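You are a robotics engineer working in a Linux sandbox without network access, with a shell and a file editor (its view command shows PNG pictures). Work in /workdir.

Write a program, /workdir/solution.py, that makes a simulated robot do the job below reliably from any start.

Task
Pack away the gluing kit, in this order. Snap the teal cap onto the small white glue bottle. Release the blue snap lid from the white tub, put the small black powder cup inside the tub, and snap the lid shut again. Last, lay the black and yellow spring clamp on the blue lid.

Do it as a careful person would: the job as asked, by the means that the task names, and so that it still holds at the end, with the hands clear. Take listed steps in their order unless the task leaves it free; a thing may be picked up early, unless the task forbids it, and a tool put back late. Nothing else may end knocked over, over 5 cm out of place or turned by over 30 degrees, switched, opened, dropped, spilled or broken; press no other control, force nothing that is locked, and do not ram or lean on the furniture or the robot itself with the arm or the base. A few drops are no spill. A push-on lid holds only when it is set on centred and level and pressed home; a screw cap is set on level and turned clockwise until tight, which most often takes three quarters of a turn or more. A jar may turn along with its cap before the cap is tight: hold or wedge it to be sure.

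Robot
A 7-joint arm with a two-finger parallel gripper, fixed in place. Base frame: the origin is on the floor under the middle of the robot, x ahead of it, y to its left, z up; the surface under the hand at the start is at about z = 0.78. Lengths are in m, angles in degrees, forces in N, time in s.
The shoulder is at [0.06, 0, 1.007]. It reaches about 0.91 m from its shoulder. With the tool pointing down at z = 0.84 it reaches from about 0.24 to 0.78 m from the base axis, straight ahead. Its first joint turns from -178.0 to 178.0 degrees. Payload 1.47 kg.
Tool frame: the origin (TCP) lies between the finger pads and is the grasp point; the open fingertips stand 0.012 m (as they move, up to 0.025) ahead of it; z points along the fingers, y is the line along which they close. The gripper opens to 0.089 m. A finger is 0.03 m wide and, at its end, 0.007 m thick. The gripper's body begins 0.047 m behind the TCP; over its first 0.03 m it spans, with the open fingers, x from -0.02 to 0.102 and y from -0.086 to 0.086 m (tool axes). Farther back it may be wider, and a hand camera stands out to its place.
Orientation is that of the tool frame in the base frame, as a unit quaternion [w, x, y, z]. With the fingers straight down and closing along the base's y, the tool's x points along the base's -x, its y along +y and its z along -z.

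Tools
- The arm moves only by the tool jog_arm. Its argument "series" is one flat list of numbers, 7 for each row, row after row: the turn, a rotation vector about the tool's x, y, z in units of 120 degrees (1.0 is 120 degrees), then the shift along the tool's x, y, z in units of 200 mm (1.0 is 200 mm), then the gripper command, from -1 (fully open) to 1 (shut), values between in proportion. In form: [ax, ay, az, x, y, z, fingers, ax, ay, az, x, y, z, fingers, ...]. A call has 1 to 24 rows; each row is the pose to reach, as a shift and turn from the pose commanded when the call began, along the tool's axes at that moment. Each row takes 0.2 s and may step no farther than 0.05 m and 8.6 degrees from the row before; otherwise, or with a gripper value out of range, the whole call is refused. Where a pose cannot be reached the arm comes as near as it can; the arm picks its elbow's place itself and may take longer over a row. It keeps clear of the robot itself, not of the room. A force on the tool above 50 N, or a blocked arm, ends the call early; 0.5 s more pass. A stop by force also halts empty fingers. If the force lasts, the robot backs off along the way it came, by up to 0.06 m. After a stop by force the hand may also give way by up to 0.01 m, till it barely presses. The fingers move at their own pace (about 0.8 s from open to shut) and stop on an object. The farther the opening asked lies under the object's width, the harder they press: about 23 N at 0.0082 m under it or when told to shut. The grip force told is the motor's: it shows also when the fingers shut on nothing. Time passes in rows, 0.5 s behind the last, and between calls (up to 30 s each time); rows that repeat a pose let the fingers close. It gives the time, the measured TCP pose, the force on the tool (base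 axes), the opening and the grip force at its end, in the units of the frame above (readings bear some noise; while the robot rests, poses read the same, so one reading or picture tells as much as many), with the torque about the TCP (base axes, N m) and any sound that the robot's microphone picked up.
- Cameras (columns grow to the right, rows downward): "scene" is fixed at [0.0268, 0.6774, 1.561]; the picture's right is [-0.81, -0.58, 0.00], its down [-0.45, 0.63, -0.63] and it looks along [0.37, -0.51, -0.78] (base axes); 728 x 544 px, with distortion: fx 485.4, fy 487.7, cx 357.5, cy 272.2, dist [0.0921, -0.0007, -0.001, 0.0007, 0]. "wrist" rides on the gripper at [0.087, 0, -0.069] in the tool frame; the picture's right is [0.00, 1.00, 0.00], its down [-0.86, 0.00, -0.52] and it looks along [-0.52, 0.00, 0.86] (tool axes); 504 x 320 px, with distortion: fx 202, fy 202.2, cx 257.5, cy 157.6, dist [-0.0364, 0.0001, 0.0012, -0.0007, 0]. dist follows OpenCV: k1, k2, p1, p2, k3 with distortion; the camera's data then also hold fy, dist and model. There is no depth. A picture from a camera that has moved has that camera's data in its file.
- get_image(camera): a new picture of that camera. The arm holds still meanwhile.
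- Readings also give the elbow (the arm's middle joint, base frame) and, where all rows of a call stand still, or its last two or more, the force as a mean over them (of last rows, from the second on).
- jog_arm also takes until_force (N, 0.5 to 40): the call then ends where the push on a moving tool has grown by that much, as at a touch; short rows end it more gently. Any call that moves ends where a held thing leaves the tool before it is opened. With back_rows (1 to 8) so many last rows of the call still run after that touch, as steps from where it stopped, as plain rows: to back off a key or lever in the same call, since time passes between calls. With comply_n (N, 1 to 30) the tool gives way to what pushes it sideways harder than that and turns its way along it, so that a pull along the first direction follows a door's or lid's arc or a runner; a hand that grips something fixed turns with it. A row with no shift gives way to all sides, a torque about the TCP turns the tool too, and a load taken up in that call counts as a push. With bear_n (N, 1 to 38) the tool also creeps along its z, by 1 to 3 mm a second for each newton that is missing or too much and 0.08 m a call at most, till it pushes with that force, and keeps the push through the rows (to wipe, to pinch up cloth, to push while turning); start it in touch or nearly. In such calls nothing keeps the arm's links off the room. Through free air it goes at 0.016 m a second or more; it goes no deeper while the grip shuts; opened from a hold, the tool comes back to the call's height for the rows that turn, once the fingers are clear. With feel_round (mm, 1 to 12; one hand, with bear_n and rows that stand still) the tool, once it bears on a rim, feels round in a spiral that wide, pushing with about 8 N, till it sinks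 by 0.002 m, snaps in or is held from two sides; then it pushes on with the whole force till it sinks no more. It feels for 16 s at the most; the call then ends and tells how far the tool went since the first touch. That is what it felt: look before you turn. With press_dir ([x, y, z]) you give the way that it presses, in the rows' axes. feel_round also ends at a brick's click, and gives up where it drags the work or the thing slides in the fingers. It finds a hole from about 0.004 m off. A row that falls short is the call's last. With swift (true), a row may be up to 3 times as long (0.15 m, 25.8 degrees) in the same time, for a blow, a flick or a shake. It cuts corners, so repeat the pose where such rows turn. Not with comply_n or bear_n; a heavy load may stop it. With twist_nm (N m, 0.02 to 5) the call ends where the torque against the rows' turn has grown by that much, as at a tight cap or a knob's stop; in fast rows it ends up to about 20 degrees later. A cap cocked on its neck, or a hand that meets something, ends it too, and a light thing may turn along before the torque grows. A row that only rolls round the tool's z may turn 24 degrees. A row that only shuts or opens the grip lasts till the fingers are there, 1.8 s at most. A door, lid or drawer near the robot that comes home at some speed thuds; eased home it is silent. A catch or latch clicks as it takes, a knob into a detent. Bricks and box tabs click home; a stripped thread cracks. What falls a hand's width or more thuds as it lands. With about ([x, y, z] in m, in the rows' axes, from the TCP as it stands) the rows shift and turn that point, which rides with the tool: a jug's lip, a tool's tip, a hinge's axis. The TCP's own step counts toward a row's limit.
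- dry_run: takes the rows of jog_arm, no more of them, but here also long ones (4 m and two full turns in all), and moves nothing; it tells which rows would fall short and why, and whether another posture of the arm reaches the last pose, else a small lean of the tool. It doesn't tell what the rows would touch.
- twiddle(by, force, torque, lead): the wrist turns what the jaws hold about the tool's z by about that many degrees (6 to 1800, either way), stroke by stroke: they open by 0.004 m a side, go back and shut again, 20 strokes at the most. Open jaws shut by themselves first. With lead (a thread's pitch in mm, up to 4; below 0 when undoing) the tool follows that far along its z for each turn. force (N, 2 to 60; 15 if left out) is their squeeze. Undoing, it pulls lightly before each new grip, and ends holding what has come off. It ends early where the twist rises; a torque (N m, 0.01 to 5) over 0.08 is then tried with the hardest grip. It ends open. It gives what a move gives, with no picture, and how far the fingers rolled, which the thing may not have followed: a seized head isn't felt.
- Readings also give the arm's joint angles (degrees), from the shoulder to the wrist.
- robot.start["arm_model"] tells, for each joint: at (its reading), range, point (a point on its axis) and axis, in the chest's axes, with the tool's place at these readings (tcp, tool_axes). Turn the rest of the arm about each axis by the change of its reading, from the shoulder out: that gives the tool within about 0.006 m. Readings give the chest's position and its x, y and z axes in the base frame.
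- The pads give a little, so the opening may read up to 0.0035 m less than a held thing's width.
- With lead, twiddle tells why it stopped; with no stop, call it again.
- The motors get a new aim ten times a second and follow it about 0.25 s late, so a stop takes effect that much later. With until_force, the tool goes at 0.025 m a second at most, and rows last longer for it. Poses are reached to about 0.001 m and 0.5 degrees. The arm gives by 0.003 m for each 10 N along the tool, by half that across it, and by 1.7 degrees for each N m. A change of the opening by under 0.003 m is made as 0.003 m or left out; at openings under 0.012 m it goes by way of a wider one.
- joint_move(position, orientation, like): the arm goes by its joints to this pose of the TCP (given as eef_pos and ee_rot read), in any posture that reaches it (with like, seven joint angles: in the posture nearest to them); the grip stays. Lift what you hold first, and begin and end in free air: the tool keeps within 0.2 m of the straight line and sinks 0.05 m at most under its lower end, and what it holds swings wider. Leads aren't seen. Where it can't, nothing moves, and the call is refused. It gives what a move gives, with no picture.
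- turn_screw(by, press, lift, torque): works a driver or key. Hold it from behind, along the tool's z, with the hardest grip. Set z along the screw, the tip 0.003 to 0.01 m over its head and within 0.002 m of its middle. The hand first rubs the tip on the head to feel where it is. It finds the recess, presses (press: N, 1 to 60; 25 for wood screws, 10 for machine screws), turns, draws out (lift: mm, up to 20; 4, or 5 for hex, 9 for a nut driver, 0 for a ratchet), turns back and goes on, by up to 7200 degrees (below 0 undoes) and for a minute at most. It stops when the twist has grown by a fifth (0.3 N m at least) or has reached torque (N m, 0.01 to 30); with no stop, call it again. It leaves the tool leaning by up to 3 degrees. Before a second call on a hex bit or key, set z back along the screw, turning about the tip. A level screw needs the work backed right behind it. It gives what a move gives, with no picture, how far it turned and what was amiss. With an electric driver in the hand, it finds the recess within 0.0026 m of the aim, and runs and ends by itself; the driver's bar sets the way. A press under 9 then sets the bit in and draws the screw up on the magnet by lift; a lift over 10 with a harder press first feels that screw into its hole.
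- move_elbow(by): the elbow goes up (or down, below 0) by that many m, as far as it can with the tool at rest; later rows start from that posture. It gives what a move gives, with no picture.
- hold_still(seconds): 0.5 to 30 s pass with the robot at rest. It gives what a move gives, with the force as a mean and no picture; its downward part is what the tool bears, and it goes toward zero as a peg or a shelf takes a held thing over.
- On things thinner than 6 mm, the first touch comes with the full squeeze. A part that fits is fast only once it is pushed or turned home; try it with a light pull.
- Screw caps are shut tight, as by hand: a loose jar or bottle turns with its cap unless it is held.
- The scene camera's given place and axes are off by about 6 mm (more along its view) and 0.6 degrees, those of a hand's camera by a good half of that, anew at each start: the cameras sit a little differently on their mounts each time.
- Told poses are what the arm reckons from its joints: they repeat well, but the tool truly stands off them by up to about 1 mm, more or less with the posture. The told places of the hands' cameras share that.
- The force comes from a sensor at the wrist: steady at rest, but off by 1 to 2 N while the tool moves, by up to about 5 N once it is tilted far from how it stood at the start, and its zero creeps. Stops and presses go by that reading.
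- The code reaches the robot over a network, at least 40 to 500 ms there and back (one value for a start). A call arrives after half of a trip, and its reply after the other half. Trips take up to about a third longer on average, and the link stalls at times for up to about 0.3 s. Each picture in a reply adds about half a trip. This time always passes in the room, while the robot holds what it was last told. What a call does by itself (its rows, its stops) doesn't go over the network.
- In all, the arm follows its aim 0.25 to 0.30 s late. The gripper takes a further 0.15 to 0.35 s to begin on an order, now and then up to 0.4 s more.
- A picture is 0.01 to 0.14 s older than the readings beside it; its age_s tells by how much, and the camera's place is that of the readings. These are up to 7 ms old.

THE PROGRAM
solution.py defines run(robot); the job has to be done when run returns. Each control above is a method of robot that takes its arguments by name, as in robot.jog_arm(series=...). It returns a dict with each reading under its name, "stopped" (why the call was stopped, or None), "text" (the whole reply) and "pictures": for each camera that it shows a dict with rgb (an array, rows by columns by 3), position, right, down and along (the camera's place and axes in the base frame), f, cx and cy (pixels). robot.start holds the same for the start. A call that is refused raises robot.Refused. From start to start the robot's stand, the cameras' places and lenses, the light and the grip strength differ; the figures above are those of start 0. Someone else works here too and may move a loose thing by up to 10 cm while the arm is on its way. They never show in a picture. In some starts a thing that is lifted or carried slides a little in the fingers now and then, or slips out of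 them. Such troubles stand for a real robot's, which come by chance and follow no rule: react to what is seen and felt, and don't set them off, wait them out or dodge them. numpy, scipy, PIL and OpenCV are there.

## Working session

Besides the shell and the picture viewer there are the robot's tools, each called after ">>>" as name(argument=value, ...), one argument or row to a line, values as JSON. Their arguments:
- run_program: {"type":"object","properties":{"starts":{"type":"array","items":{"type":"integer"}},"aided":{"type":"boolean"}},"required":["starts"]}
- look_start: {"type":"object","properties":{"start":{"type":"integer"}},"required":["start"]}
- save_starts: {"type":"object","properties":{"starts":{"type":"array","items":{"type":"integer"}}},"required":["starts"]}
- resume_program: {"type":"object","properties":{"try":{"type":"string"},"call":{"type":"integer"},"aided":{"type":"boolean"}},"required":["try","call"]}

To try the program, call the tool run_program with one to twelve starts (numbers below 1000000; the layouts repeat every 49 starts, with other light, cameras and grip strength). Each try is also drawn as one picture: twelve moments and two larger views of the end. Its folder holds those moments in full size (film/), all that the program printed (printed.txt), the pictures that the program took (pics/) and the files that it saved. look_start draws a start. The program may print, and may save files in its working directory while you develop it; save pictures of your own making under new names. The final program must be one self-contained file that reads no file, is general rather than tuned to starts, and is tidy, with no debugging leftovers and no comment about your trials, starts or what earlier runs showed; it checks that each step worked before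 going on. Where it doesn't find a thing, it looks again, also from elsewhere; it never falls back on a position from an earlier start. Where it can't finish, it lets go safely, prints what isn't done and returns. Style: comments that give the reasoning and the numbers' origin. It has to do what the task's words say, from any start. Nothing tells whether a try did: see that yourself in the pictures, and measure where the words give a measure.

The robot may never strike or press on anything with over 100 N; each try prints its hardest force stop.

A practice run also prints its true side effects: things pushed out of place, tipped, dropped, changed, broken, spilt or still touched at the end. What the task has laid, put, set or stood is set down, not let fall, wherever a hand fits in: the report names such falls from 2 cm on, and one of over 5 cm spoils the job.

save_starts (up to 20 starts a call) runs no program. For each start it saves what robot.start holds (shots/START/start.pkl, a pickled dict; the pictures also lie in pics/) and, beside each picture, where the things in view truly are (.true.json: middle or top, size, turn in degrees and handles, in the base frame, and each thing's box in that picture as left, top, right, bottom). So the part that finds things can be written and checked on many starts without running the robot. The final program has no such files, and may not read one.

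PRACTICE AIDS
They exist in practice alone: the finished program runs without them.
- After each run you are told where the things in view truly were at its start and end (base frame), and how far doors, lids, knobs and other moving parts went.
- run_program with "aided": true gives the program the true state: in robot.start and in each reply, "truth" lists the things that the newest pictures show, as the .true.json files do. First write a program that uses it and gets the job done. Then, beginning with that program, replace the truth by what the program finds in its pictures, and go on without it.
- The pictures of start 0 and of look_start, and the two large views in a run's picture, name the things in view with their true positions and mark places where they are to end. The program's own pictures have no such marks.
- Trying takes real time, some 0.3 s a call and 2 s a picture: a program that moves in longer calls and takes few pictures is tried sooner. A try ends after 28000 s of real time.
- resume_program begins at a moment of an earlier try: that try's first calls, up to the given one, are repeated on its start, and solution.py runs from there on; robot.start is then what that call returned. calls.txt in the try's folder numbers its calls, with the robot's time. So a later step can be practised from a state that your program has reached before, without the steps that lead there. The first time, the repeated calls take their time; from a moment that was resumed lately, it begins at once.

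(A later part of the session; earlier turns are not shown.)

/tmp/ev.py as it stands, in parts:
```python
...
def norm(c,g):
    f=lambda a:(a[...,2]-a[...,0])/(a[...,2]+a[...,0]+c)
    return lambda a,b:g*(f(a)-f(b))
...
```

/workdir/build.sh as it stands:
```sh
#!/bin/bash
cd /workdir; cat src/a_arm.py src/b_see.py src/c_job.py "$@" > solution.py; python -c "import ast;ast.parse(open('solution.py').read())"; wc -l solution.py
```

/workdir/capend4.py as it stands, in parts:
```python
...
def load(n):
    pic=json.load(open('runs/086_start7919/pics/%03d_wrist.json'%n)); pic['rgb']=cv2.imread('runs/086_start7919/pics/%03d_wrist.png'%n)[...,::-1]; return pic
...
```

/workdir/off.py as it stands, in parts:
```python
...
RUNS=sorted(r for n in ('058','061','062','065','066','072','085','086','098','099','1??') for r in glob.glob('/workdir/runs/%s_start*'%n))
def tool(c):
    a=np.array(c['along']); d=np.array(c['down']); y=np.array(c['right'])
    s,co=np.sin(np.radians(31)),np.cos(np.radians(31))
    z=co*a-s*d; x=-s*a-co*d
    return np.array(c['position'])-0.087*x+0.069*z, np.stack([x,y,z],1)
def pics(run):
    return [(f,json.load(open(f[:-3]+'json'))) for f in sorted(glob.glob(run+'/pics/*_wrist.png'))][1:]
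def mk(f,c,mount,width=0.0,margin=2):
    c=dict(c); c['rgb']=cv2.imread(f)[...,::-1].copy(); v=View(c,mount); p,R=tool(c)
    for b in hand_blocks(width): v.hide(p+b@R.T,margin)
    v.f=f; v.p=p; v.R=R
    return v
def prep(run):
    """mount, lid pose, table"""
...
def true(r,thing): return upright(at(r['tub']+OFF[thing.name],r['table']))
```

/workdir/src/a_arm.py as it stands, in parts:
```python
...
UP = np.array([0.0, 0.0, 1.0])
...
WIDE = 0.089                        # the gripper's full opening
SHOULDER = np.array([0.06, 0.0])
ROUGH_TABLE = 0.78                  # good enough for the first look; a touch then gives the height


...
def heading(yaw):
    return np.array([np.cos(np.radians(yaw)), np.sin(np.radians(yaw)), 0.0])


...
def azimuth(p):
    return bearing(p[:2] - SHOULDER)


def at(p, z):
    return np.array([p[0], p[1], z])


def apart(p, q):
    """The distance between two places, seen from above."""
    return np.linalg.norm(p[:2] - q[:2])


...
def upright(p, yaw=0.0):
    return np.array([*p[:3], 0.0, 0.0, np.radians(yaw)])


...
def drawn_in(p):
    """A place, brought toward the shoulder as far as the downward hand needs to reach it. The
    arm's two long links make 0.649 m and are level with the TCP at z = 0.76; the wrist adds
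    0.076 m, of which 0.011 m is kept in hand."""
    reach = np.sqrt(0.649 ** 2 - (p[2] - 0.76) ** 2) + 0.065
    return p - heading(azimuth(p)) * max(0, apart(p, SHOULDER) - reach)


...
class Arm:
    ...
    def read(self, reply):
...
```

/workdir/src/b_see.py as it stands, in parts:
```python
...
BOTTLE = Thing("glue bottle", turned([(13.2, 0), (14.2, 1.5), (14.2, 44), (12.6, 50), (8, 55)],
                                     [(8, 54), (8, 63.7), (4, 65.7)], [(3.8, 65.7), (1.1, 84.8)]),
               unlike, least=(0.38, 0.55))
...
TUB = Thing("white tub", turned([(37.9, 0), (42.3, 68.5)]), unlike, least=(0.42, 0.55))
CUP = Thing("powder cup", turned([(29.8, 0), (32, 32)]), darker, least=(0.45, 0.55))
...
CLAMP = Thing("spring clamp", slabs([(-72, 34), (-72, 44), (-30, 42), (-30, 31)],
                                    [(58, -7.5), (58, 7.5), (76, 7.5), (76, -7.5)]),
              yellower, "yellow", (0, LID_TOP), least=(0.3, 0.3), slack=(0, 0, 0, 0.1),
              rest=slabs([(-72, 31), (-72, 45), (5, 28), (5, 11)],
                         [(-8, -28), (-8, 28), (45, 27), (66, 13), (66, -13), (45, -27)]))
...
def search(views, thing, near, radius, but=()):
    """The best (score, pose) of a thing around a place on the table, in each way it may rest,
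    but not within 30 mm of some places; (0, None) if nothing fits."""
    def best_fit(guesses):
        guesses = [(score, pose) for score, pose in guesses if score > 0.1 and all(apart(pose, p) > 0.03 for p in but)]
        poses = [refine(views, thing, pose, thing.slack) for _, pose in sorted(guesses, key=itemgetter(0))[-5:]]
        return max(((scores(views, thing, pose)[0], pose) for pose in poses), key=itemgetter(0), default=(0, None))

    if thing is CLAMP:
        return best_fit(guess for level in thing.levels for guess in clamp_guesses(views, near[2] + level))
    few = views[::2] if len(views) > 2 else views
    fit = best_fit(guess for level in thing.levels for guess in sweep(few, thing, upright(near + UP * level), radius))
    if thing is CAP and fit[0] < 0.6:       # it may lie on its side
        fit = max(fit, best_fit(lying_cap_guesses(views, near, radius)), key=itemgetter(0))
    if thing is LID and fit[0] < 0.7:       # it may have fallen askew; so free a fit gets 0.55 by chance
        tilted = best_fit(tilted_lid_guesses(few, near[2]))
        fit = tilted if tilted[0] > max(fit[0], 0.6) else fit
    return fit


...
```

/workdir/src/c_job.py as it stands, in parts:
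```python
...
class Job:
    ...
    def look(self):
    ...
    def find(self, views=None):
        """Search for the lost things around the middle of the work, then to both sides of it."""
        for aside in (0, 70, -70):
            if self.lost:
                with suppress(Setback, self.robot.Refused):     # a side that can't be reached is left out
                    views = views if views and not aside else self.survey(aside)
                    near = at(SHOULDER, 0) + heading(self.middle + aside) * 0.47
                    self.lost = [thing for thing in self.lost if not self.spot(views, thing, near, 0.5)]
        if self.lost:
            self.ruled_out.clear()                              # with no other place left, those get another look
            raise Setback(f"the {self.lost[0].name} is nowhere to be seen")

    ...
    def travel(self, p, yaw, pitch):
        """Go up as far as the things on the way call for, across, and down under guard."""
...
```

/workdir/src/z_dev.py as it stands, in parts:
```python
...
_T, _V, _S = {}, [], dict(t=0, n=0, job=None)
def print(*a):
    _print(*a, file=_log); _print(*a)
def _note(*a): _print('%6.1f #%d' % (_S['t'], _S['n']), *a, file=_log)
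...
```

```bash
cd /workdir && cat > src/z_fault.py <<'E'

# ===== development only: the first survey answers for the bottle are made wrong =====
_search2 = search
def search(views, thing, near, radius, but=()):
    if thing is BOTTLE and len(views) == 7 and radius > 0.4 and len(but) < 2:
        tub = _S['job'].poses[TUB]
        p = upright(at(tub[:3] + [(0.51, 0.04, 0), (0.379, -0.002, 0)][len(but)], near[2]))
        _note('FAULT', p); return 0.54, p
    return _search2(views, thing, near, radius, but)
E
./build.sh src/z_dev.py src/z_fault.py
```

```text
1406 solution.py
```

>>> run_program(
  starts=[742617,357911],
  aided=true,
)

```text
start 742617: the program ran to its end; ended at 468 s after 299 calls; force stops 0; side effects: none; picture: runs/100_start742617/film.png
truly, at the start (base frame, m): instant glue bottle middle [0.643, 0.064, 0.823], turned -45.0 degrees; soda tub middle [0.403, 0.191, 0.815], turned -45.0 degrees; small powder cup middle [0.509, 0.297, 0.796], turned -45.0 degrees; spring clamp middle [0.25, 0.46, 0.792], turned -45.0 degrees; tub lid middle [0.403, 0.191, 0.848], turned -45.0 degrees; glue cap middle [0.573, -0.007, 0.794], turned -45.0 degrees
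truly, at the end (base frame, m): instant glue bottle middle [0.643, 0.063, 0.823], turned -44.0 degrees; soda tub middle [0.399, 0.191, 0.815], turned -46.0 degrees; spring clamp middle [0.408, 0.17, 0.865], turned -157.0 degrees; tub lid middle [0.399, 0.191, 0.848], turned -91.0 degrees; glue cap middle [0.643, 0.063, 0.86], turned 135.0 degrees; pipe lamp body middle [0.458, 0.473, 0.836], turned -69.0 degrees; teaspoon middle [0.739, 0.152, 0.787], turned 37.0 degrees
truly, parts that move: kitchen scale tare button slides from 0 (shut) to 2 (open) mm: -0 at the start, -0 to -0 on the way, -0 at the end
Setback: the arm can't reach the place
The gluing kit is packed away.

start 357911: the program ran to its end; ended at 672 s after 412 calls; force stops 0; side effects: none; picture: runs/100_start357911/film.png
truly, at the start (base frame, m): instant glue bottle middle [0.714, 0.135, 0.823], turned -45.0 degrees; soda tub middle [0.474, 0.262, 0.815], turned -45.0 degrees; small powder cup middle [0.58, 0.368, 0.796], turned -45.0 degrees; spring clamp middle [0.32, 0.531, 0.792], turned -45.0 degrees; tub lid middle [0.474, 0.262, 0.848], turned -45.0 degrees
truly, at the end (base frame, m): instant glue bottle middle [0.714, 0.135, 0.823], turned -45.0 degrees; soda tub middle [0.474, 0.262, 0.815], turned -45.0 degrees; small powder cup middle [0.58, 0.368, 0.796], turned -45.0 degrees; spring clamp middle [0.32, 0.531, 0.792], turned -45.0 degrees; tub lid middle [0.474, 0.262, 0.848], turned -45.0 degrees; teaspoon middle [0.81, 0.223, 0.787], turned 37.0 degrees; glue cap middle [0.643, 0.064, 0.794], turned -45.0 degrees; eraser middle [0.919, 0.34, 0.786], turned 25.0 degrees; pipe lamp body middle [0.529, 0.543, 0.836], turned -69.0 degrees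; paper sheet middle [0.993, 0.075, 0.78], its own corners [[0.814, 0.102, 0.78], [1.027, -0.104, 0.78], [1.173, 0.047, 0.78], [0.96, 0.253, 0.78]], 100% lying open
Setback: the arm can't reach the place
Setback: the arm can't reach the place
Setback: the arm can't reach the place
Setback: the arm can't reach the place
Setback: the arm can't reach the place
Setback: the arm can't reach the place
Setback: the arm can't reach the place
Setback: the arm can't reach the place
Setback: the arm can't reach the place
Setback: the arm can't reach the place
Setback: the arm can't reach the place
Setback: the arm can't reach the place
Not done: snap the cap onto the bottle; release the lid and take it off; put the powder cup into the tub; snap the lid shut; lay the clamp on the lid
```

```bash
cd /workdir && grep -nE "FAULT|search glue|Setback|!" runs/100_start742617/log.txt | cut -c1-200 | head -30; echo; grep -nE "FAULT|search glue|Setback|!" runs/100_start357911/log.txt | cut -c1-200 | head -30; sed -n 44,75p runs/100_start357911/calls.log | cut -c1-170
```

```text
9:  70.7 #42 FAULT [0.91351424 0.23067948 0.7802     0.         0.         0.        ]
13:  83.7 #44   ! feel Short("the arm can't reach the place") p [0.7206 0.2134 0.1792] yaw 195(177) pitch -0.5 w 0.0000 f 17
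14:Setback: the arm can't reach the place
16: 102.9 #55   search glue bottle v18 score 0.43 [0.782 0.188 0.78  0.    0.    0.   ] err [138.7 124.2   0.2] tilt 0 0.1s
17: 107.7 #60   search glue bottle v20 score 0.44 [0.774 0.177 0.78  0.    0.    0.   ] err [131.3 113.1   0.2] tilt 0 0.2s
18: 116.2 #65   search glue bottle v22 score 0.36 [0.782 0.187 0.78  0.    0.    0.   ] err [138.9 122.6   0.2] tilt 0 0.3s
19: 123.6 #70   search glue bottle v24 score 0.49 [0.644 0.063 0.78  0.    0.    0.   ] err [ 0.9 -0.7  0.2] tilt 0 0.4s
20: 132.4 #75   search glue bottle v26 score 0.54 [0.644 0.063 0.78  0.    0.    0.   ] err [ 0.7 -0.7  0.2] tilt 0 0.3s
21: 143.8 #81   search glue bottle v28 score 0.64 [0.645 0.063 0.78  0.    0.    0.   ] err [ 1.6 -1.   0.2] tilt 0 0.3s
22: 151.8 #86   search glue bottle v30 score 0.77 [0.644 0.063 0.78  0.    0.    0.   ] err [ 1.1 -0.9  0.2] tilt 0 0.3s
30: 179.6 #104   search glue bottle v36 score 0.75 [0.644 0.063 0.78  0.    0.    0.   ] err [ 0.9 -0.7  0.2] tilt 0 0.3s

9:  70.3 #41 FAULT [0.98434776 0.30225008 0.7801     0.         0.         0.        ]
13:  83.8 #43   ! feel Short("the arm can't reach the place") p [0.7101 0.2436 0.1788] yaw 198(177) pitch -0.2 w 0.0000 f 23
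14:Setback: the arm can't reach the place
16: 104.2 #55   search glue bottle v18 score 0.00 None  0.0s
17: 108.5 #60   search glue bottle v20 score 0.30 [0.837 0.108 0.78  0.    0.    0.   ] err [ 1.232e+02 -2.700e+01  1.000e-01] tilt 0 0.1s
18: 114.1 #64   search glue bottle v22 score 0.27 [0.892 0.333 0.78  0.    0.    0.   ] err [1.778e+02 1.984e+02 1.000e-01] tilt 0 0.3s
19: 123.7 #69   search glue bottle v24 score 0.42 [1.028 0.397 0.78  0.    0.    0.   ] err [3.140e+02 2.619e+02 1.000e-01] tilt 0 0.2s
20: 126.7 #71   ! feel Short("the arm can't reach the place") p [0.6601 0.2818 0.2567] yaw 92(67) pitch 0.1 w 0.0000 f 23
21:Setback: the arm can't reach the place
22: 148.0 #88   search glue bottle v31 score 0.00 None  0.0s
24: 164.6 #97   search glue bottle v35 score 0.00 None  0.0s
25: 169.0 #102   search glue bottle v37 score 0.00 None  0.0s
26: 174.6 #106   search glue bottle v39 score 0.34 [1.007 0.439 0.78  0.    0.    0.   ] err [2.927e+02 3.039e+02 1.000e-01] tilt 0 0.2s
27: 184.1 #111   search glue bottle v41 score 0.29 [1.065 0.312 0.78  0.    0.    0.   ] err [3.515e+02 1.767e+02 1.000e-01] tilt 0 0.2s
28: 192.5 #114   ! feel Short("the arm can't reach the place") p [0.6764 0.2418 0.2573] yaw 262(241) pitch 0.2 w 0.0000 f 22
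29:Setback: the arm can't reach the place
31: 211.8 #125   search glue bottle v45 score 0.00 None  0.0s
32: 216.2 #130   search glue bottle v47 score 0.00 None  0.0s
33: 222.4 #134   search glue bottle v49 score 0.34 [1.014 0.442 0.78  0.    0.    0.   ] err [2.999e+02 3.068e+02 1.000e-01] tilt 0 0.2s
34: 232.2 #139   search glue bottle v51 score 0.28 [1.006 0.384 0.78  0.    0.    0.   ] err [2.920e+02 2.488e+02 1.000e-01] tilt 0 0.2s
35: 240.6 #142   ! feel Short("the arm can't reach the place") p [0.6783 0.2434 0.2544] yaw 262(241) pitch -0.4 w 0.0000 f 23
36:Setback: the arm can't reach the place
38: 261.4 #153   search glue bottle v55 score 0.00 None  0.0s
39: 266.7 #158   search glue bottle v57 score 0.00 None  0.0s
40: 272.3 #162   search glue bottle v59 score 0.35 [1.008 0.439 0.78  0.    0.    0.   ] err [2.941e+02 3.044e+02 1.000e-01] tilt 0 0.2s
41: 281.8 #167   search glue bottle v61 score 0.30 [1.031 0.242 0.78  0.    0.    0.   ] err [3.165e+02 1.068e+02 1.000e-01] tilt 0 0.2s
42: 290.8 #170   ! feel Short("the arm can't reach the place") p [0.6769 0.2421 0.2587] yaw 262(241) pitch -0.1 w 0.0000 f 23
43:Setback: the arm can't reach the place
44: 310.5 #187   search glue bottle v68 score 0.00 None  0.0s
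46: 326.6 #196   search glue bottle v72 score 0.00 None  0.0s
#44 85.7 jog_arm 6 {} [0.6384, 0.2164, 1.1007] F [0.0, 0.5, 0.3] w 0.0 
#45 87.7 joint_move 0 {} [0.472, 0.1541, 1.0997] F [0.1, 0.2, 0.0] w 0.0 
#46 89.4 jog_arm 5 {} [0.6002, 0.0995, 1.1001] F [0.1, 0.2, 0.0] w 0.0 
#47 96.8 jog_arm 18 {'until_force': 6} [0.599, 0.1008, 0.9403] F [-0.2, 0.1, 0.3] w 0.0 
#48 97.8 jog_arm 2 {'until_force': 6} [0.6, 0.0996, 0.9407] F [0.0, 0.2, 0.2] w 0.0 
#49 97.8 get_image 0 {} None F None w None 
#50 99.4 jog_arm 3 {} [0.6081, 0.0204, 0.9399] F [0.1, 0.2, 0.0] w 0.0 
#51 99.4 get_image 0 {} None F None w None 
#52 102.5 jog_arm 7 {} [0.7228, 0.1861, 0.9402] F [0.1, 0.2, -0.2] w 0.0 
#53 102.5 get_image 0 {} None F None w None 
#54 104.2 jog_arm 3 {} [0.7057, 0.2417, 0.9406] F [0.1, 0.2, -0.1] w 0.0 
#55 104.2 get_image 0 {} None F None w None 
#56 105.9 jog_arm 4 {} [0.6684, 0.228, 1.0406] F [-0.2, 0.1, 0.0] w 0.0 
#57 107.0 jog_arm 2 {} [0.6695, 0.2291, 1.0401] F [-0.2, 0.2, 0.0] w 0.0 
#58 107.0 get_image 0 {} None F None w None 
#59 108.5 jog_arm 3 {} [0.6864, 0.175, 1.0397] F [-0.1, 0.1, 0.2] w 0.0 
#60 108.5 get_image 0 {} None F None w None 
#61 112.8 jog_arm 16 {} [0.6886, 0.1681, 1.0403] F [-0.2, 0.3, 0.0] w 0.0 
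#62 112.8 get_image 0 {} None F None w None 
#63 114.1 jog_arm 2 {} [0.6819, 0.1882, 1.0392] F [-0.1, 0.3, 0.0] w 0.0 
#64 114.1 get_image 0 {} None F None w None 
#65 119.9 jog_arm 23 {} [0.6704, 0.2229, 1.0402] F [-0.1, 0.1, -0.1] w 0.0 
#66 122.3 jog_arm 9 {} [0.6667, 0.2353, 1.0402] F [0.0, 0.1, 0.1] w 0.0 
#67 122.3 get_image 0 {} None F None w None 
#68 123.7 jog_arm 2 {} [0.6738, 0.2162, 1.0403] F [0.0, 0.4, 0.0] w 0.0 
#69 123.7 get_image 0 {} None F None w None 
#70 125.4 jog_arm 3 {} [0.6483, 0.2769, 1.0408] F [0.0, 0.3, -0.1] w 0.0 
#71 126.7 jog_arm 23 {'until_force': 6} [0.6601, 0.2818, 1.0368] F [0.0, 0.1, 0.0] w 0.0 
#72 128.2 jog_arm 3 {} [0.6189, 0.2623, 1.0999] F [0.0, 0.3, -0.1] w 0.0 
#73 131.2 joint_move 0 {} [0.4579, 0.1865, 1.1002] F [0.1, 0.3, 0.0] w 0.0 
#74 133.7 joint_move 0 {} [0.1898, 0.42, 1.0998] F [0.1, 0.2, 0.0] w 0.0 
#75 136.4 jog_arm 6 {} [0.1888, 0.4217, 1.08] F [0.1, 0.5, -0.1] w 0.0 
```

```bash
cd /workdir && cat moved.py | head -40; timeout 200 python moved.py 2>&1 | tail -60; grep -n "def locate" -A26 src/c_job.py
```

```text
import json,glob,sys,numpy as np
for d in sorted(glob.glob('runs/%s*'%sys.argv[1])):
    try: V=json.load(open(d+'/views.json'))
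    except Exception: continue
    for a,b in zip(V,V[1:]):
        for n,t in a['T'].items():
            m=np.linalg.norm(np.array(t['centre'])-b['T'][n]['centre'])
            if m>.012 and not a['held'] and not b['held']: print(d,a['name'],n,'moved %.0f'%(m*1e3),t,b['T'][n])
Traceback (most recent call last):
  File "/workdir/moved.py", line 2, in <module>
    for d in sorted(glob.glob('runs/%s*'%sys.argv[1])):
                                         ~~~~~~~~^^^
IndexError: list index out of range
125:    def locate(self, thing):
126-        """Measure a thing's pose in two close views. If it isn't near where it was (others move
127-        things by up to 0.1 m), look from higher up and from other sides. With something in the
128-        hand, the views lie farther apart to see past it."""
129-        height, ahead, aside = (0.135, 0, 0.08) if self.held else (LOOK_HEIGHT, 0.04, 0.04)
130-        expected = self.poses[thing]
131-        for rise, turn in ((0, 0), (0.1, 0), (0.1, 110), (0.1, -110), (0, 60)):
132-            for _ in range(3):
133-                last = at(self.poses[thing], self.table)
134-                yaw = azimuth(last) + 180 + turn
135-                views = self.views[thing] = []
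136-                for side in sorted((-aside, aside), key=lambda side: side * heading(yaw + 90) @ (last - self.arm.p)):
137-                    self.travel(last + UP * (height + rise) + heading(yaw) * ahead + heading(yaw + 90) * side, yaw, 0)
138-                    views.append(self.look())
139-                if not self.spot(views, thing, last, 0.13 + rise, close=not rise):
140-                    break
141-                if apart(self.poses[thing], last) < 0.025 and not rise:
142-                    self.ruled_out[thing].clear()
143-                    return
144-                rise = 0
145-        self.ruled_out[thing].append(expected)
146-        self.lost.append(thing)
147-        raise Setback(f"the {thing.name} is not where it was")
148-
149-    def cap_on_head(self):
150-        """A cap that fell may stand on its head, with nearly the same outline. Against the table
151-        around it, its dark hollow then reads about 0.15 in green, where its top would read 0.75."""
```

```bash
cd /workdir && timeout 300 python moved.py 0 2>&1 | grep -E "bottle|cup|tub|clamp|cap" | grep -v "tub lid" | sed "s/{'centre': //g; s/'yaw': //g; s/'tilt': //g" | cut -c1-200 | awk '{k=$1" "$3$4; if(!(k in s)){s[k]=1; print}}' | head -70
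```

```text
(no output)
```

```bash
cd /workdir && cat > t36.py <<'E'
import json,glob,numpy as np
for d in sorted(glob.glob('runs/*')):
    try: V=json.load(open(d+'/views.json'))
    except Exception: continue
    seen=set()
    for a,b in zip(V,V[1:]):
        try:
            for n,t in a['T'].items():
                if n not in b['T'] or n=='tub lid': continue
                v=np.array(b['T'][n]['centre'])-t['centre']; m=np.linalg.norm(v)
                if m>.02 and abs(v[2])<.003 and not a.get('held') and not b.get('held') and n not in seen:
                    seen.add(n); print(d,a['name'],n,'moved %.0f'%(m*1e3),t['centre'],b['T'][n]['centre'],'r %.3f'%np.hypot(b['T'][n]['centre'][0]-.06,b['T'][n]['centre'][1]))
        except Exception as e: pass
E
python t36.py | head -50
```

```text
runs/022_start1 v12_caphand glue cap moved 136 [0.607, -0.044, 0.891] [0.729, 0.015, 0.891] r 0.669
runs/022_start2 v12_caphand glue cap moved 49 [0.573, -0.007, 0.891] [0.609, 0.026, 0.89] r 0.550
runs/022_start2 v26_cuphand small powder cup moved 106 [0.509, 0.297, 0.88] [0.479, 0.195, 0.881] r 0.462
runs/025_start1 v12_caphand glue cap moved 133 [0.608, -0.043, 0.892] [0.728, 0.015, 0.891] r 0.668
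runs/025_start1 v23_lidparked glass jar moved 112 [0.962, 0.382, 0.837] [0.894, 0.471, 0.837] r 0.958
runs/025_start1 v26_cuphand small powder cup moved 156 [0.544, 0.261, 0.882] [0.407, 0.186, 0.881] r 0.394
runs/025_start1 v38_clamphand spring clamp moved 281 [0.287, 0.428, 0.894] [0.504, 0.25, 0.893] r 0.510
runs/025_start2 v12_caphand glue cap moved 49 [0.573, -0.007, 0.891] [0.609, 0.026, 0.891] r 0.550
runs/025_start2 v21_lidnear soda tub moved 30 [0.403, 0.193, 0.815] [0.398, 0.223, 0.815] r 0.405
runs/025_start2 v26_cuphand small powder cup moved 154 [0.509, 0.297, 0.88] [0.362, 0.251, 0.88] r 0.393
runs/025_start3 v12_caphand glue cap moved 76 [0.572, 0.064, 0.891] [0.592, 0.137, 0.891] r 0.549
runs/025_start3 v26_cuphand small powder cup moved 142 [0.508, 0.368, 0.881] [0.444, 0.241, 0.88] r 0.453
runs/025_start3 v38_clamphand spring clamp moved 275 [0.251, 0.535, 0.891] [0.463, 0.36, 0.892] r 0.540
runs/025_start4 v12_caphand glue cap moved 59 [0.609, 0.03, 0.892] [0.664, 0.051, 0.892] r 0.606
runs/025_start4 v26_cuphand small powder cup moved 190 [0.544, 0.333, 0.88] [0.42, 0.189, 0.881] r 0.407
runs/025_start4 v38_clamphand spring clamp moved 278 [0.286, 0.499, 0.892] [0.502, 0.324, 0.891] r 0.548
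runs/025_start5 v12_caphand glue cap moved 113 [0.643, 0.064, 0.891] [0.678, 0.171, 0.891] r 0.641
runs/025_start5 v26_cuphand small powder cup moved 193 [0.58, 0.368, 0.88] [0.443, 0.232, 0.88] r 0.448
runs/025_start5 v38_clamphand spring clamp moved 279 [0.322, 0.534, 0.893] [0.539, 0.358, 0.891] r 0.598
runs/025_start6 v12_caphand glue cap moved 51 [0.607, -0.042, 0.891] [0.643, -0.006, 0.891] r 0.583
runs/025_start6 v21_lidnear soda tub moved 30 [0.439, 0.158, 0.815] [0.438, 0.188, 0.815] r 0.422
runs/025_start6 v26_cuphand small powder cup moved 132 [0.544, 0.262, 0.881] [0.416, 0.228, 0.88] r 0.423
runs/025_start6 v37_clamplow spring clamp moved 53 [0.285, 0.425, 0.792] [0.326, 0.392, 0.792] r 0.474
runs/028_start2 v12_caphand glue cap moved 50 [0.572, -0.007, 0.89] [0.609, 0.026, 0.891] r 0.550
runs/028_start2 v26_cuphand small powder cup moved 161 [0.509, 0.297, 0.881] [0.368, 0.22, 0.88] r 0.379
runs/028_start2 v38_clamphand spring clamp moved 281 [0.25, 0.464, 0.891] [0.471, 0.29, 0.891] r 0.503
runs/028_start6 v12_caphand glue cap moved 50 [0.608, -0.042, 0.891] [0.642, -0.006, 0.891] r 0.582
runs/028_start6 v26_cuphand small powder cup moved 144 [0.545, 0.262, 0.88] [0.417, 0.197, 0.881] r 0.408
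runs/028_start6 v36_clamphigh spring clamp moved 66 [0.285, 0.425, 0.792] [0.255, 0.484, 0.792] r 0.522
runs/028_start7 v12_caphand glue cap moved 149 [0.573, -0.007, 0.891] [0.688, 0.088, 0.892] r 0.634
runs/028_start7 v26_cuphand small powder cup moved 187 [0.509, 0.297, 0.88] [0.358, 0.187, 0.88] r 0.352
runs/028_start7 v38_clamphand spring clamp moved 280 [0.251, 0.464, 0.892] [0.467, 0.286, 0.891] r 0.497
runs/028_start8 v12_caphand glue cap moved 145 [0.573, 0.064, 0.89] [0.691, 0.148, 0.891] r 0.648
runs/028_start8 v26_cuphand small powder cup moved 194 [0.509, 0.368, 0.881] [0.374, 0.229, 0.88] r 0.389
runs/028_start8 v38_clamphand spring clamp moved 280 [0.251, 0.534, 0.89] [0.47, 0.36, 0.891] r 0.546
runs/029_start10 v12_caphand glue cap moved 113 [0.643, 0.064, 0.89] [0.678, 0.171, 0.89] r 0.641
runs/029_start10 v26_cuphand small powder cup moved 194 [0.58, 0.369, 0.881] [0.442, 0.232, 0.88] r 0.447
runs/029_start10 v38_clamphand spring clamp moved 278 [0.321, 0.535, 0.892] [0.537, 0.36, 0.892] r 0.598
runs/029_start11 v12_caphand glue cap moved 87 [0.608, -0.042, 0.89] [0.631, 0.042, 0.89] r 0.573
runs/029_start11 v26_cuphand small powder cup moved 190 [0.544, 0.262, 0.88] [0.397, 0.142, 0.88] r 0.366
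runs/029_start13 v26_cuphand small powder cup moved 193 [0.508, 0.368, 0.88] [0.376, 0.227, 0.88] r 0.389
runs/029_start13 v38_clamphand spring clamp moved 404 [0.25, 0.537, 0.891] [0.58, 0.304, 0.891] r 0.602
runs/029_start15 v12_caphand glue cap moved 61 [0.643, 0.064, 0.891] [0.664, 0.121, 0.891] r 0.616
runs/029_start15 v26_cuphand small powder cup moved 185 [0.58, 0.368, 0.88] [0.43, 0.26, 0.88] r 0.452
runs/029_start15 v38_clamphand spring clamp moved 392 [0.321, 0.535, 0.892] [0.628, 0.291, 0.892] r 0.638
runs/029_start16 v12_caphand glue cap moved 55 [0.608, -0.042, 0.892] [0.657, -0.017, 0.891] r 0.597
runs/029_start16 v30_cuphand small powder cup moved 146 [0.544, 0.261, 0.881] [0.416, 0.19, 0.881] r 0.404
runs/029_start16 v42_clamphand spring clamp moved 277 [0.286, 0.428, 0.892] [0.489, 0.24, 0.891] r 0.492
runs/029_start17 v12_caphand glue cap moved 48 [0.573, -0.008, 0.892] [0.608, 0.025, 0.891] r 0.549
runs/029_start17 v27_cuphand small powder cup moved 191 [0.509, 0.296, 0.882] [0.382, 0.154, 0.881] r 0.357
```

```bash
cd /workdir && python t36.py | grep -E "0\.(823|794|796|792|815)\] r" | grep -E "bottle|cap|cup|clamp|tub" | awk '{k=$1" "$3$4; print}' | cut -c6-170 | sort -t_ -k2,2 -u | head -50
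```

```text
070_start101 v055 spring clamp moved 56 [0.251, 0.529, 0.792] [0.237, 0.583, 0.792] r 0.609
070_start103 v080 spring clamp moved 70 [0.32, 0.531, 0.792] [0.28, 0.474, 0.792] r 0.523
041_start13 v000 soda tub moved 27 [0.398, 0.264, 0.815] [0.379, 0.283, 0.815] r 0.426
025_start2 v21_lidnear soda tub moved 30 [0.403, 0.193, 0.815] [0.398, 0.223, 0.815] r 0.405
063_start45 v002 spring clamp moved 82 [0.285, 0.495, 0.792] [0.244, 0.566, 0.792] r 0.595
058_start47 v033 spring clamp moved 51 [0.285, 0.495, 0.792] [0.324, 0.528, 0.792] r 0.590
025_start6 v21_lidnear soda tub moved 30 [0.439, 0.158, 0.815] [0.438, 0.188, 0.815] r 0.422
028_start6 v36_clamphigh spring clamp moved 66 [0.285, 0.425, 0.792] [0.255, 0.484, 0.792] r 0.522
025_start6 v37_clamplow spring clamp moved 53 [0.285, 0.425, 0.792] [0.326, 0.392, 0.792] r 0.474
```

```bash
cd /workdir && python - <<'E'
def sub(f,a,b):
    s=open(f).read(); assert s.count(a)==1,(f,a,s.count(a)); open(f,'w').write(s.replace(a,b))
def anyf(a,b):
    fs=[f for f in ('src/a_arm.py','src/b_see.py','src/c_job.py') if a in open(f).read()]; assert len(fs)==1,(a,fs); sub(fs[0],a,b)
anyf('''SHOULDER = np.array([0.06, 0.0])
''','''SHOULDER = np.array([0.06, 0.0])
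REACH = 0.74                        # from the shoulder: 0.72 for the downward hand, and it may grip off centre
''')
anyf('''    """The best (score, pose) of a thing around a place on the table, in each way it may rest,
    but not within 30 mm of some places; (0, None) if nothing fits."""
    def best_fit(guesses):
        guesses = [(score, pose) for score, pose in guesses if score > 0.1 and all(apart(pose, p) > 0.03 for p in but)]
''','''    """The best (score, pose) of a thing around a place on the table, in each way it may rest;
    within reach, but not within 30 mm of some places. (0, None) if nothing fits."""
    def best_fit(guesses):
        guesses = [(score, pose) for score, pose in guesses
                   if score > 0.1 and apart(pose, SHOULDER) < REACH and all(apart(pose, p) > 0.03 for p in but)]
''')
anyf('''                    self.travel(last + UP * (height + rise) + heading(yaw) * ahead + heading(yaw + 90) * side, yaw, 0)
                    views.append(self.look())
''','''                    place = last + UP * (height + rise) + heading(yaw) * ahead + heading(yaw + 90) * side
                    with suppress(Short if turn else ()):       # from other sides, as near as the arm gets will do
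                        self.travel(drawn_in(place), yaw, 0)
                    views.append(self.look())
''')
anyf('is nowhere to be seen")','is nowhere to be seen within reach")')
s=open('src/z_fault.py').read().replace('[(0.51, 0.04, 0), (0.379, -0.002, 0)][len(but)]','[(0.73 * heading(azimuth(tub) - 17) + at(SHOULDER, 0) - tub[:3]), (-0.13, 0.21, 0)][len(but)]')
open('src/z_fault.py','w').write(s)
E
python -c "
from contextlib import suppress
class S(Exception):pass
try:
    with suppress(()): raise S()
except S: print('raised ok')"; ./build.sh src/z_dev.py src/z_fault.py
```

```text
raised ok
1410 solution.py
```

>>> run_program(
  starts=[357911,918273],
  aided=true,
)

```text
start 357911: the program ran to its end; ended at 602 s after 391 calls; force stops 0; side effects: none; picture: runs/101_start357911/film.png
truly, at the start (base frame, m): instant glue bottle middle [0.714, 0.135, 0.823], turned -45.0 degrees; soda tub middle [0.474, 0.262, 0.815], turned -45.0 degrees; small powder cup middle [0.58, 0.368, 0.796], turned -45.0 degrees; spring clamp middle [0.32, 0.531, 0.792], turned -45.0 degrees; tub lid middle [0.474, 0.262, 0.848], turned -45.0 degrees
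truly, at the end (base frame, m): instant glue bottle middle [0.716, 0.135, 0.823], turned -45.0 degrees; soda tub middle [0.477, 0.26, 0.815], turned -42.0 degrees; spring clamp middle [0.489, 0.242, 0.865], turned -147.0 degrees; tub lid middle [0.477, 0.26, 0.848], turned 99.0 degrees; pipe lamp body middle [0.529, 0.543, 0.836], turned -69.0 degrees; glue cap middle [0.716, 0.135, 0.86], turned -164.0 degrees
Setback: the held thing slipped out of the fingers
Setback: the lid doesn't sit deep enough in the jaws
The gluing kit is packed away.

start 918273: the program ran to its end; ended at 421 s after 270 calls; force stops 0; side effects: none; picture: runs/101_start918273/film.png
truly, at the start (base frame, m): instant glue bottle middle [0.643, 0.135, 0.823], turned -45.0 degrees; soda tub middle [0.403, 0.262, 0.815], turned -45.0 degrees; small powder cup middle [0.509, 0.368, 0.796], turned -45.0 degrees; spring clamp middle [0.25, 0.531, 0.792], turned -45.0 degrees; tub lid middle [0.403, 0.262, 0.848], turned -45.0 degrees; glue cap middle [0.573, 0.064, 0.794], turned -45.0 degrees
truly, at the end (base frame, m): instant glue bottle middle [0.644, 0.135, 0.823], turned -45.0 degrees; soda tub middle [0.4, 0.261, 0.815], turned -43.0 degrees; spring clamp middle [0.416, 0.245, 0.865], turned -135.0 degrees; tub lid middle [0.4, 0.261, 0.848], turned -88.0 degrees; pipe lamp body middle [0.458, 0.543, 0.836], turned -69.0 degrees; glue cap middle [0.644, 0.135, 0.86], turned -137.0 degrees
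truly, parts that move: kitchen scale tare button slides from 0 (shut) to 2 (open) mm: -0 at the start, -0 to -0 on the way, -0 at the end
The gluing kit is packed away.
```

```bash
cd /workdir && for r in 357911 918273; do grep -nE "FAULT|search glue|Setback|!" runs/101_start$r/log.txt | cut -c1-180 | head -24; echo; done
```

```text
9:  71.1 #41 FAULT [0.76381577 0.19376111 0.78       0.         0.         0.        ]
13:  86.8 #46   search glue bottle v16 score 0.72 [0.715 0.135 0.78  0.    0.    0.   ] err [ 1.1 -0.1  0. ] tilt 0 0.3s
14:  90.3 #50   search glue bottle v18 score 0.76 [0.715 0.135 0.78  0.    0.    0.   ] err [ 1.1 -0.3  0. ] tilt 0 0.2s
47:Setback: the held thing slipped out of the fingers
61:Setback: the lid doesn't sit deep enough in the jaws

9:  72.9 #41 FAULT [0.74469364 0.25316916 0.78       0.         0.         0.        ]
13:  89.1 #46   search glue bottle v16 score 0.63 [0.644 0.134 0.78  0.    0.    0.   ] err [ 1.2 -0.8  0. ] tilt 0 0.3s
14:  93.2 #50   search glue bottle v18 score 0.77 [0.643 0.134 0.78  0.    0.    0.   ] err [ 0.3 -0.9  0. ] tilt 0 0.3s
```

```bash
cd /workdir && python - <<'E'
s=open('src/z_fault.py').read().replace('[(0.73 * heading(azimuth(tub) - 17) + at(SHOULDER, 0) - tub[:3]), (-0.13, 0.21, 0)][len(but)]','[(-0.13, 0.21, 0), (0.73 * heading(azimuth(tub) + 12) + at(SHOULDER, 0) - tub[:3])][len(but)]')
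open('src/z_fault.py','w').write(s)
E
./build.sh src/z_dev.py src/z_fault.py
```

```text
1410 solution.py
```

>>> run_program(
  starts=[742617,140],
  aided=true,
)

```text
start 742617: the program ran to its end; ended at 549 s after 361 calls; force stops 0; side effects: none; picture: runs/102_start742617/film.png
truly, at the start (base frame, m): instant glue bottle middle [0.643, 0.064, 0.823], turned -45.0 degrees; soda tub middle [0.403, 0.191, 0.815], turned -45.0 degrees; small powder cup middle [0.509, 0.297, 0.796], turned -45.0 degrees; spring clamp middle [0.25, 0.46, 0.792], turned -45.0 degrees; tub lid middle [0.403, 0.191, 0.848], turned -45.0 degrees; glue cap middle [0.573, -0.007, 0.794], turned -45.0 degrees
truly, at the end (base frame, m): instant glue bottle middle [0.645, 0.063, 0.823], turned -45.0 degrees; soda tub middle [0.397, 0.19, 0.815], turned -45.0 degrees; spring clamp middle [0.407, 0.17, 0.865], turned -157.0 degrees; tub lid middle [0.397, 0.19, 0.848], turned -88.0 degrees; glue cap middle [0.645, 0.063, 0.86], turned -45.0 degrees; pipe lamp body middle [0.458, 0.473, 0.836], turned -69.0 degrees; teaspoon middle [0.739, 0.152, 0.787], turned 37.0 degrees
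truly, parts that move: test lamp switch turns from -12 (shut) to 12 (open) degrees: -12 at the start, -12 to -12 on the way, -12 at the end
Setback: the glue bottle is not where it was
Setback: the glue bottle is not where it was
The gluing kit is packed away.

start 140: the program ran to its end; ended at 664 s after 386 calls; force stops 0; side effects: none; picture: runs/102_start140/film.png
truly, at the start (base frame, m): instant glue bottle middle [0.679, 0.099, 0.823], turned -45.0 degrees; soda tub middle [0.438, 0.226, 0.815], turned -45.0 degrees; small powder cup middle [0.544, 0.333, 0.796], turned -45.0 degrees; spring clamp middle [0.285, 0.495, 0.792], turned -45.0 degrees; tub lid middle [0.438, 0.226, 0.848], turned -45.0 degrees; glue cap middle [0.608, 0.029, 0.794], turned -45.0 degrees
truly, at the end (base frame, m): instant glue bottle middle [0.68, 0.099, 0.823], turned -45.0 degrees; soda tub middle [0.435, 0.226, 0.815], turned -43.0 degrees; spring clamp middle [0.443, 0.206, 0.865], turned -157.0 degrees; tub lid middle [0.435, 0.226, 0.848], turned -63.0 degrees; glue cap middle [0.68, 0.099, 0.86], turned 46.0 degrees; pipe lamp body middle [0.494, 0.508, 0.836], turned -69.0 degrees; teaspoon middle [0.774, 0.188, 0.787], turned 37.0 degrees
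truly, parts that move: test lamp switch turns from -12 (shut) to 12 (open) degrees: -12 at the start, -12 to -12 on the way, -12 at the end
Setback: the glue bottle is not where it was
Setback: the glue bottle is not where it was
The gluing kit is packed away.
```

```bash
cd /workdir && for r in 742617 140; do grep -nE "FAULT|search glue|Setback|!" runs/102_start$r/log.txt | cut -c1-180 | head -44; echo; done
```

```text
9:  71.5 #42 FAULT [0.27427159 0.40092378 0.7805     0.         0.         0.        ]
13:  86.2 #48   search glue bottle v16 score 0.51 [0.237 0.505 0.781 0.    0.    0.   ] err [-405.6  441.1    0.5] tilt 0 0.3s
14:  91.0 #53   search glue bottle v18 score 0.38 [0.235 0.507 0.781 0.    0.    0.   ] err [-408.2  443.5    0.5] tilt 0 0.3s
15:  96.9 #57   search glue bottle v20 score 0.36 [0.476 0.39  0.781 0.    0.    0.   ] err [-166.9  325.5    0.5] tilt 0 0.3s
16: 106.7 #62   search glue bottle v22 score 0.40 [0.262 0.417 0.781 0.    0.    0.   ] err [-380.9  353.1    0.5] tilt 0 0.3s
17: 114.6 #67   search glue bottle v24 score 0.25 [0.189 0.486 0.781 0.    0.    0.   ] err [-453.8  421.6    0.5] tilt 0 0.3s
18: 123.2 #72   search glue bottle v26 score 0.29 [0.254 0.42  0.781 0.    0.    0.   ] err [-389.3  356.     0.5] tilt 0 0.3s
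19:Setback: the glue bottle is not where it was
20: 140.8 #88   search glue bottle v33 score 0.33 [0.236 0.507 0.781 0.    0.    0.   ] err [-406.6  442.8    0.5] tilt 0 0.4s
21: 140.8 #88 FAULT [0.61084124 0.47903438 0.7805     0.         0.         0.        ]
23: 158.1 #97   search glue bottle v37 score 0.27 [0.488 0.429 0.781 0.    0.    0.   ] err [-154.6  364.5    0.5] tilt 0 0.2s
24: 162.9 #102   search glue bottle v39 score 0.35 [0.5   0.304 0.781 0.    0.    0.   ] err [-143.3  240.     0.5] tilt 0 0.3s
25: 168.6 #106   search glue bottle v41 score 0.34 [0.47  0.35  0.781 0.    0.    0.   ] err [-172.7  285.7    0.5] tilt 0 0.3s
26: 178.3 #111   search glue bottle v43 score 0.65 [0.498 0.309 0.781 0.    0.    0.   ] err [-144.6  244.5    0.5] tilt 0 0.3s
27: 187.1 #116   search glue bottle v45 score 0.51 [0.507 0.303 0.781 0.    0.    0.   ] err [-136.   239.2    0.5] tilt 0 0.2s
28: 195.8 #121   search glue bottle v47 score 0.42 [0.503 0.309 0.781 0.    0.    0.   ] err [-139.7  245.5    0.5] tilt 0 0.2s
29:Setback: the glue bottle is not where it was
30: 213.6 #137   search glue bottle v54 score 0.32 [0.498 0.307 0.781 0.    0.    0.   ] err [-145.1  242.6    0.5] tilt 0 0.3s
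31: 213.6 #137   search glue bottle v54 score 0.53 [0.645 0.064 0.781 0.    0.    0.   ] err [2.2 0.  0.5] tilt 0 1.6s
33: 230.8 #146   search glue bottle v58 score 0.68 [0.644 0.063 0.781 0.    0.    0.   ] err [ 1.1 -0.7  0.5] tilt 0 0.2s
41: 258.6 #164   search glue bottle v64 score 0.76 [0.644 0.063 0.781 0.    0.    0.   ] err [ 1.  -0.8  0.5] tilt 0 0.3s

9:  78.5 #42 FAULT [0.30889139 0.43680628 0.7802     0.         0.         0.        ]
13:  93.8 #47   search glue bottle v16 score 0.43 [0.273 0.541 0.78  0.    0.    0.   ] err [-4.064e+02  4.422e+02  2.000e-01] tilt 0 0.3s
14:  99.6 #52   search glue bottle v18 score 0.38 [0.501 0.386 0.78  0.    0.    0.   ] err [-1.779e+02  2.868e+02  2.000e-01] tilt 0 0.3s
15: 110.7 #58   search glue bottle v20 score 0.38 [0.541 0.34  0.78  0.    0.    0.   ] err [-1.377e+02  2.410e+02  2.000e-01] tilt 0 0.2s
16: 119.2 #63   search glue bottle v22 score 0.39 [0.537 0.339 0.78  0.    0.    0.   ] err [-1.417e+02  2.399e+02  2.000e-01] tilt 0 0.3s
17: 128.5 #68   search glue bottle v24 score 0.48 [0.533 0.339 0.78  0.    0.    0.   ] err [-1.461e+02  2.403e+02  2.000e-01] tilt 0 0.3s
18: 141.1 #74   search glue bottle v26 score 0.54 [0.541 0.344 0.78  0.    0.    0.   ] err [-1.381e+02  2.451e+02  2.000e-01] tilt 0 0.3s
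19: 150.4 #79   search glue bottle v28 score 0.41 [0.539 0.34  0.78  0.    0.    0.   ] err [-1.395e+02  2.407e+02  2.000e-01] tilt 0 0.2s
20: 159.7 #84   search glue bottle v30 score 0.46 [0.542 0.345 0.78  0.    0.    0.   ] err [-1.366e+02  2.461e+02  2.000e-01] tilt 0 0.3s
21:Setback: the glue bottle is not where it was
22: 181.1 #100   search glue bottle v37 score 0.27 [0.529 0.339 0.78  0.    0.    0.   ] err [-1.500e+02  2.401e+02  2.000e-01] tilt 0 0.3s
23: 181.1 #100 FAULT [0.59471338 0.49697243 0.7802     0.         0.         0.        ]
25: 200.7 #109   search glue bottle v41 score 0.20 [0.481 0.419 0.78  0.    0.    0.   ] err [-1.978e+02  3.196e+02  2.000e-01] tilt 0 0.3s
26: 206.6 #114   search glue bottle v43 score 0.33 [0.546 0.35  0.78  0.    0.    0.   ] err [-1.329e+02  2.513e+02  2.000e-01] tilt 0 0.3s
27: 213.2 #118   search glue bottle v45 score 0.36 [0.535 0.347 0.78  0.    0.    0.   ] err [-1.436e+02  2.484e+02  2.000e-01] tilt 0 0.3s
28: 223.8 #123   search glue bottle v47 score 0.54 [0.53  0.343 0.78  0.    0.    0.   ] err [-1.488e+02  2.435e+02  2.000e-01] tilt 0 0.3s
29: 233.2 #128   search glue bottle v49 score 0.47 [0.54  0.342 0.78  0.    0.    0.   ] err [-1.394e+02  2.426e+02  2.000e-01] tilt 0 0.2s
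30: 242.5 #133   search glue bottle v51 score 0.42 [0.538 0.341 0.78  0.    0.    0.   ] err [-1.414e+02  2.424e+02  2.000e-01] tilt 0 0.3s
31:Setback: the glue bottle is not where it was
32: 264.1 #149   search glue bottle v58 score 0.24 [0.529 0.337 0.78  0.    0.    0.   ] err [-1.499e+02  2.375e+02  2.000e-01] tilt 0 0.3s
33: 264.1 #149   search glue bottle v58 score 0.58 [0.679 0.1   0.78  0.    0.    0.   ] err [0.4 0.5 0.2] tilt 0 1.6s
35: 284.8 #159   search glue bottle v62 score 0.74 [0.679 0.099 0.78  0.    0.    0.   ] err [0.2 0.5 0.2] tilt 0 0.2s
43: 315.4 #177   search glue bottle v68 score 0.78 [0.679 0.099 0.78  0.    0.    0.   ] err [-0.   0.4  0.2] tilt 0 0.3s
```

```bash
cd /workdir && cat > t37.py <<'E'
from off import *
from multiprocessing import Pool
def work(run):
    r=prep(run); P=pics(run); T=[tool(c) for f,c in P]; out={}
    def pairs(thing):
        t=true(r,thing)
        ci=[i for i in range(r['k']+4,len(P)) if abs(T[i][0][2]-r['table']-0.16)<0.004 and abs(apart(T[i][0],t)-0.0566)<0.008 and T[i][1][2,2]<-0.99]
        return t,[(a,b) for a,b in zip(ci,ci[1:]) if b==a+1 and abs(apart(T[a][0],T[b][0])-.08)<.01]
    t,pr=pairs(BOTTLE)
    for name,(a,b) in zip(('bare','capped'),pr):
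        s,p=search([mk(*P[a],r['mount']),mk(*P[b],r['mount'])],BOTTLE,t[:3],.13); out[name]=(s,apart(p,t))
    for thing in (CUP,CLAMP):
        t,pr=pairs(thing)
        if pr:
            a,b=pr[0]; s,p=search([mk(*P[a],r['mount'],.03),mk(*P[b],r['mount'],.03)],BOTTLE,t[:3],.13); out['at '+thing.name]=(s,0 if p is None else apart(p,t))
    return out
if __name__=='__main__':
    res=Pool(2).map(work,[r for r in RUNS if r.split('/')[-1][:3] in ('066','072','085','086','098','099')]); np.set_printoptions(precision=3,suppress=True)
    for k in ('bare','capped','at powder cup','at spring clamp'):
        A=np.array([o[k] for o in res if k in o])
        if len(A): print(k,len(A),np.percentile(A[:,0],[0,2,10,50,90,100]),np.percentile(A[:,1],[50,100]))
E
OMP_NUM_THREADS=1 python t37.py
```

```text
bare 71 [0.67  0.687 0.723 0.778 0.802 0.825] [0.001 0.002]
capped 70 [0.634 0.637 0.657 0.692 0.725 0.788] [0.001 0.003]
at powder cup 71 [0.405 0.479 0.488 0.53  0.557 0.596] [0.013 0.139]
```

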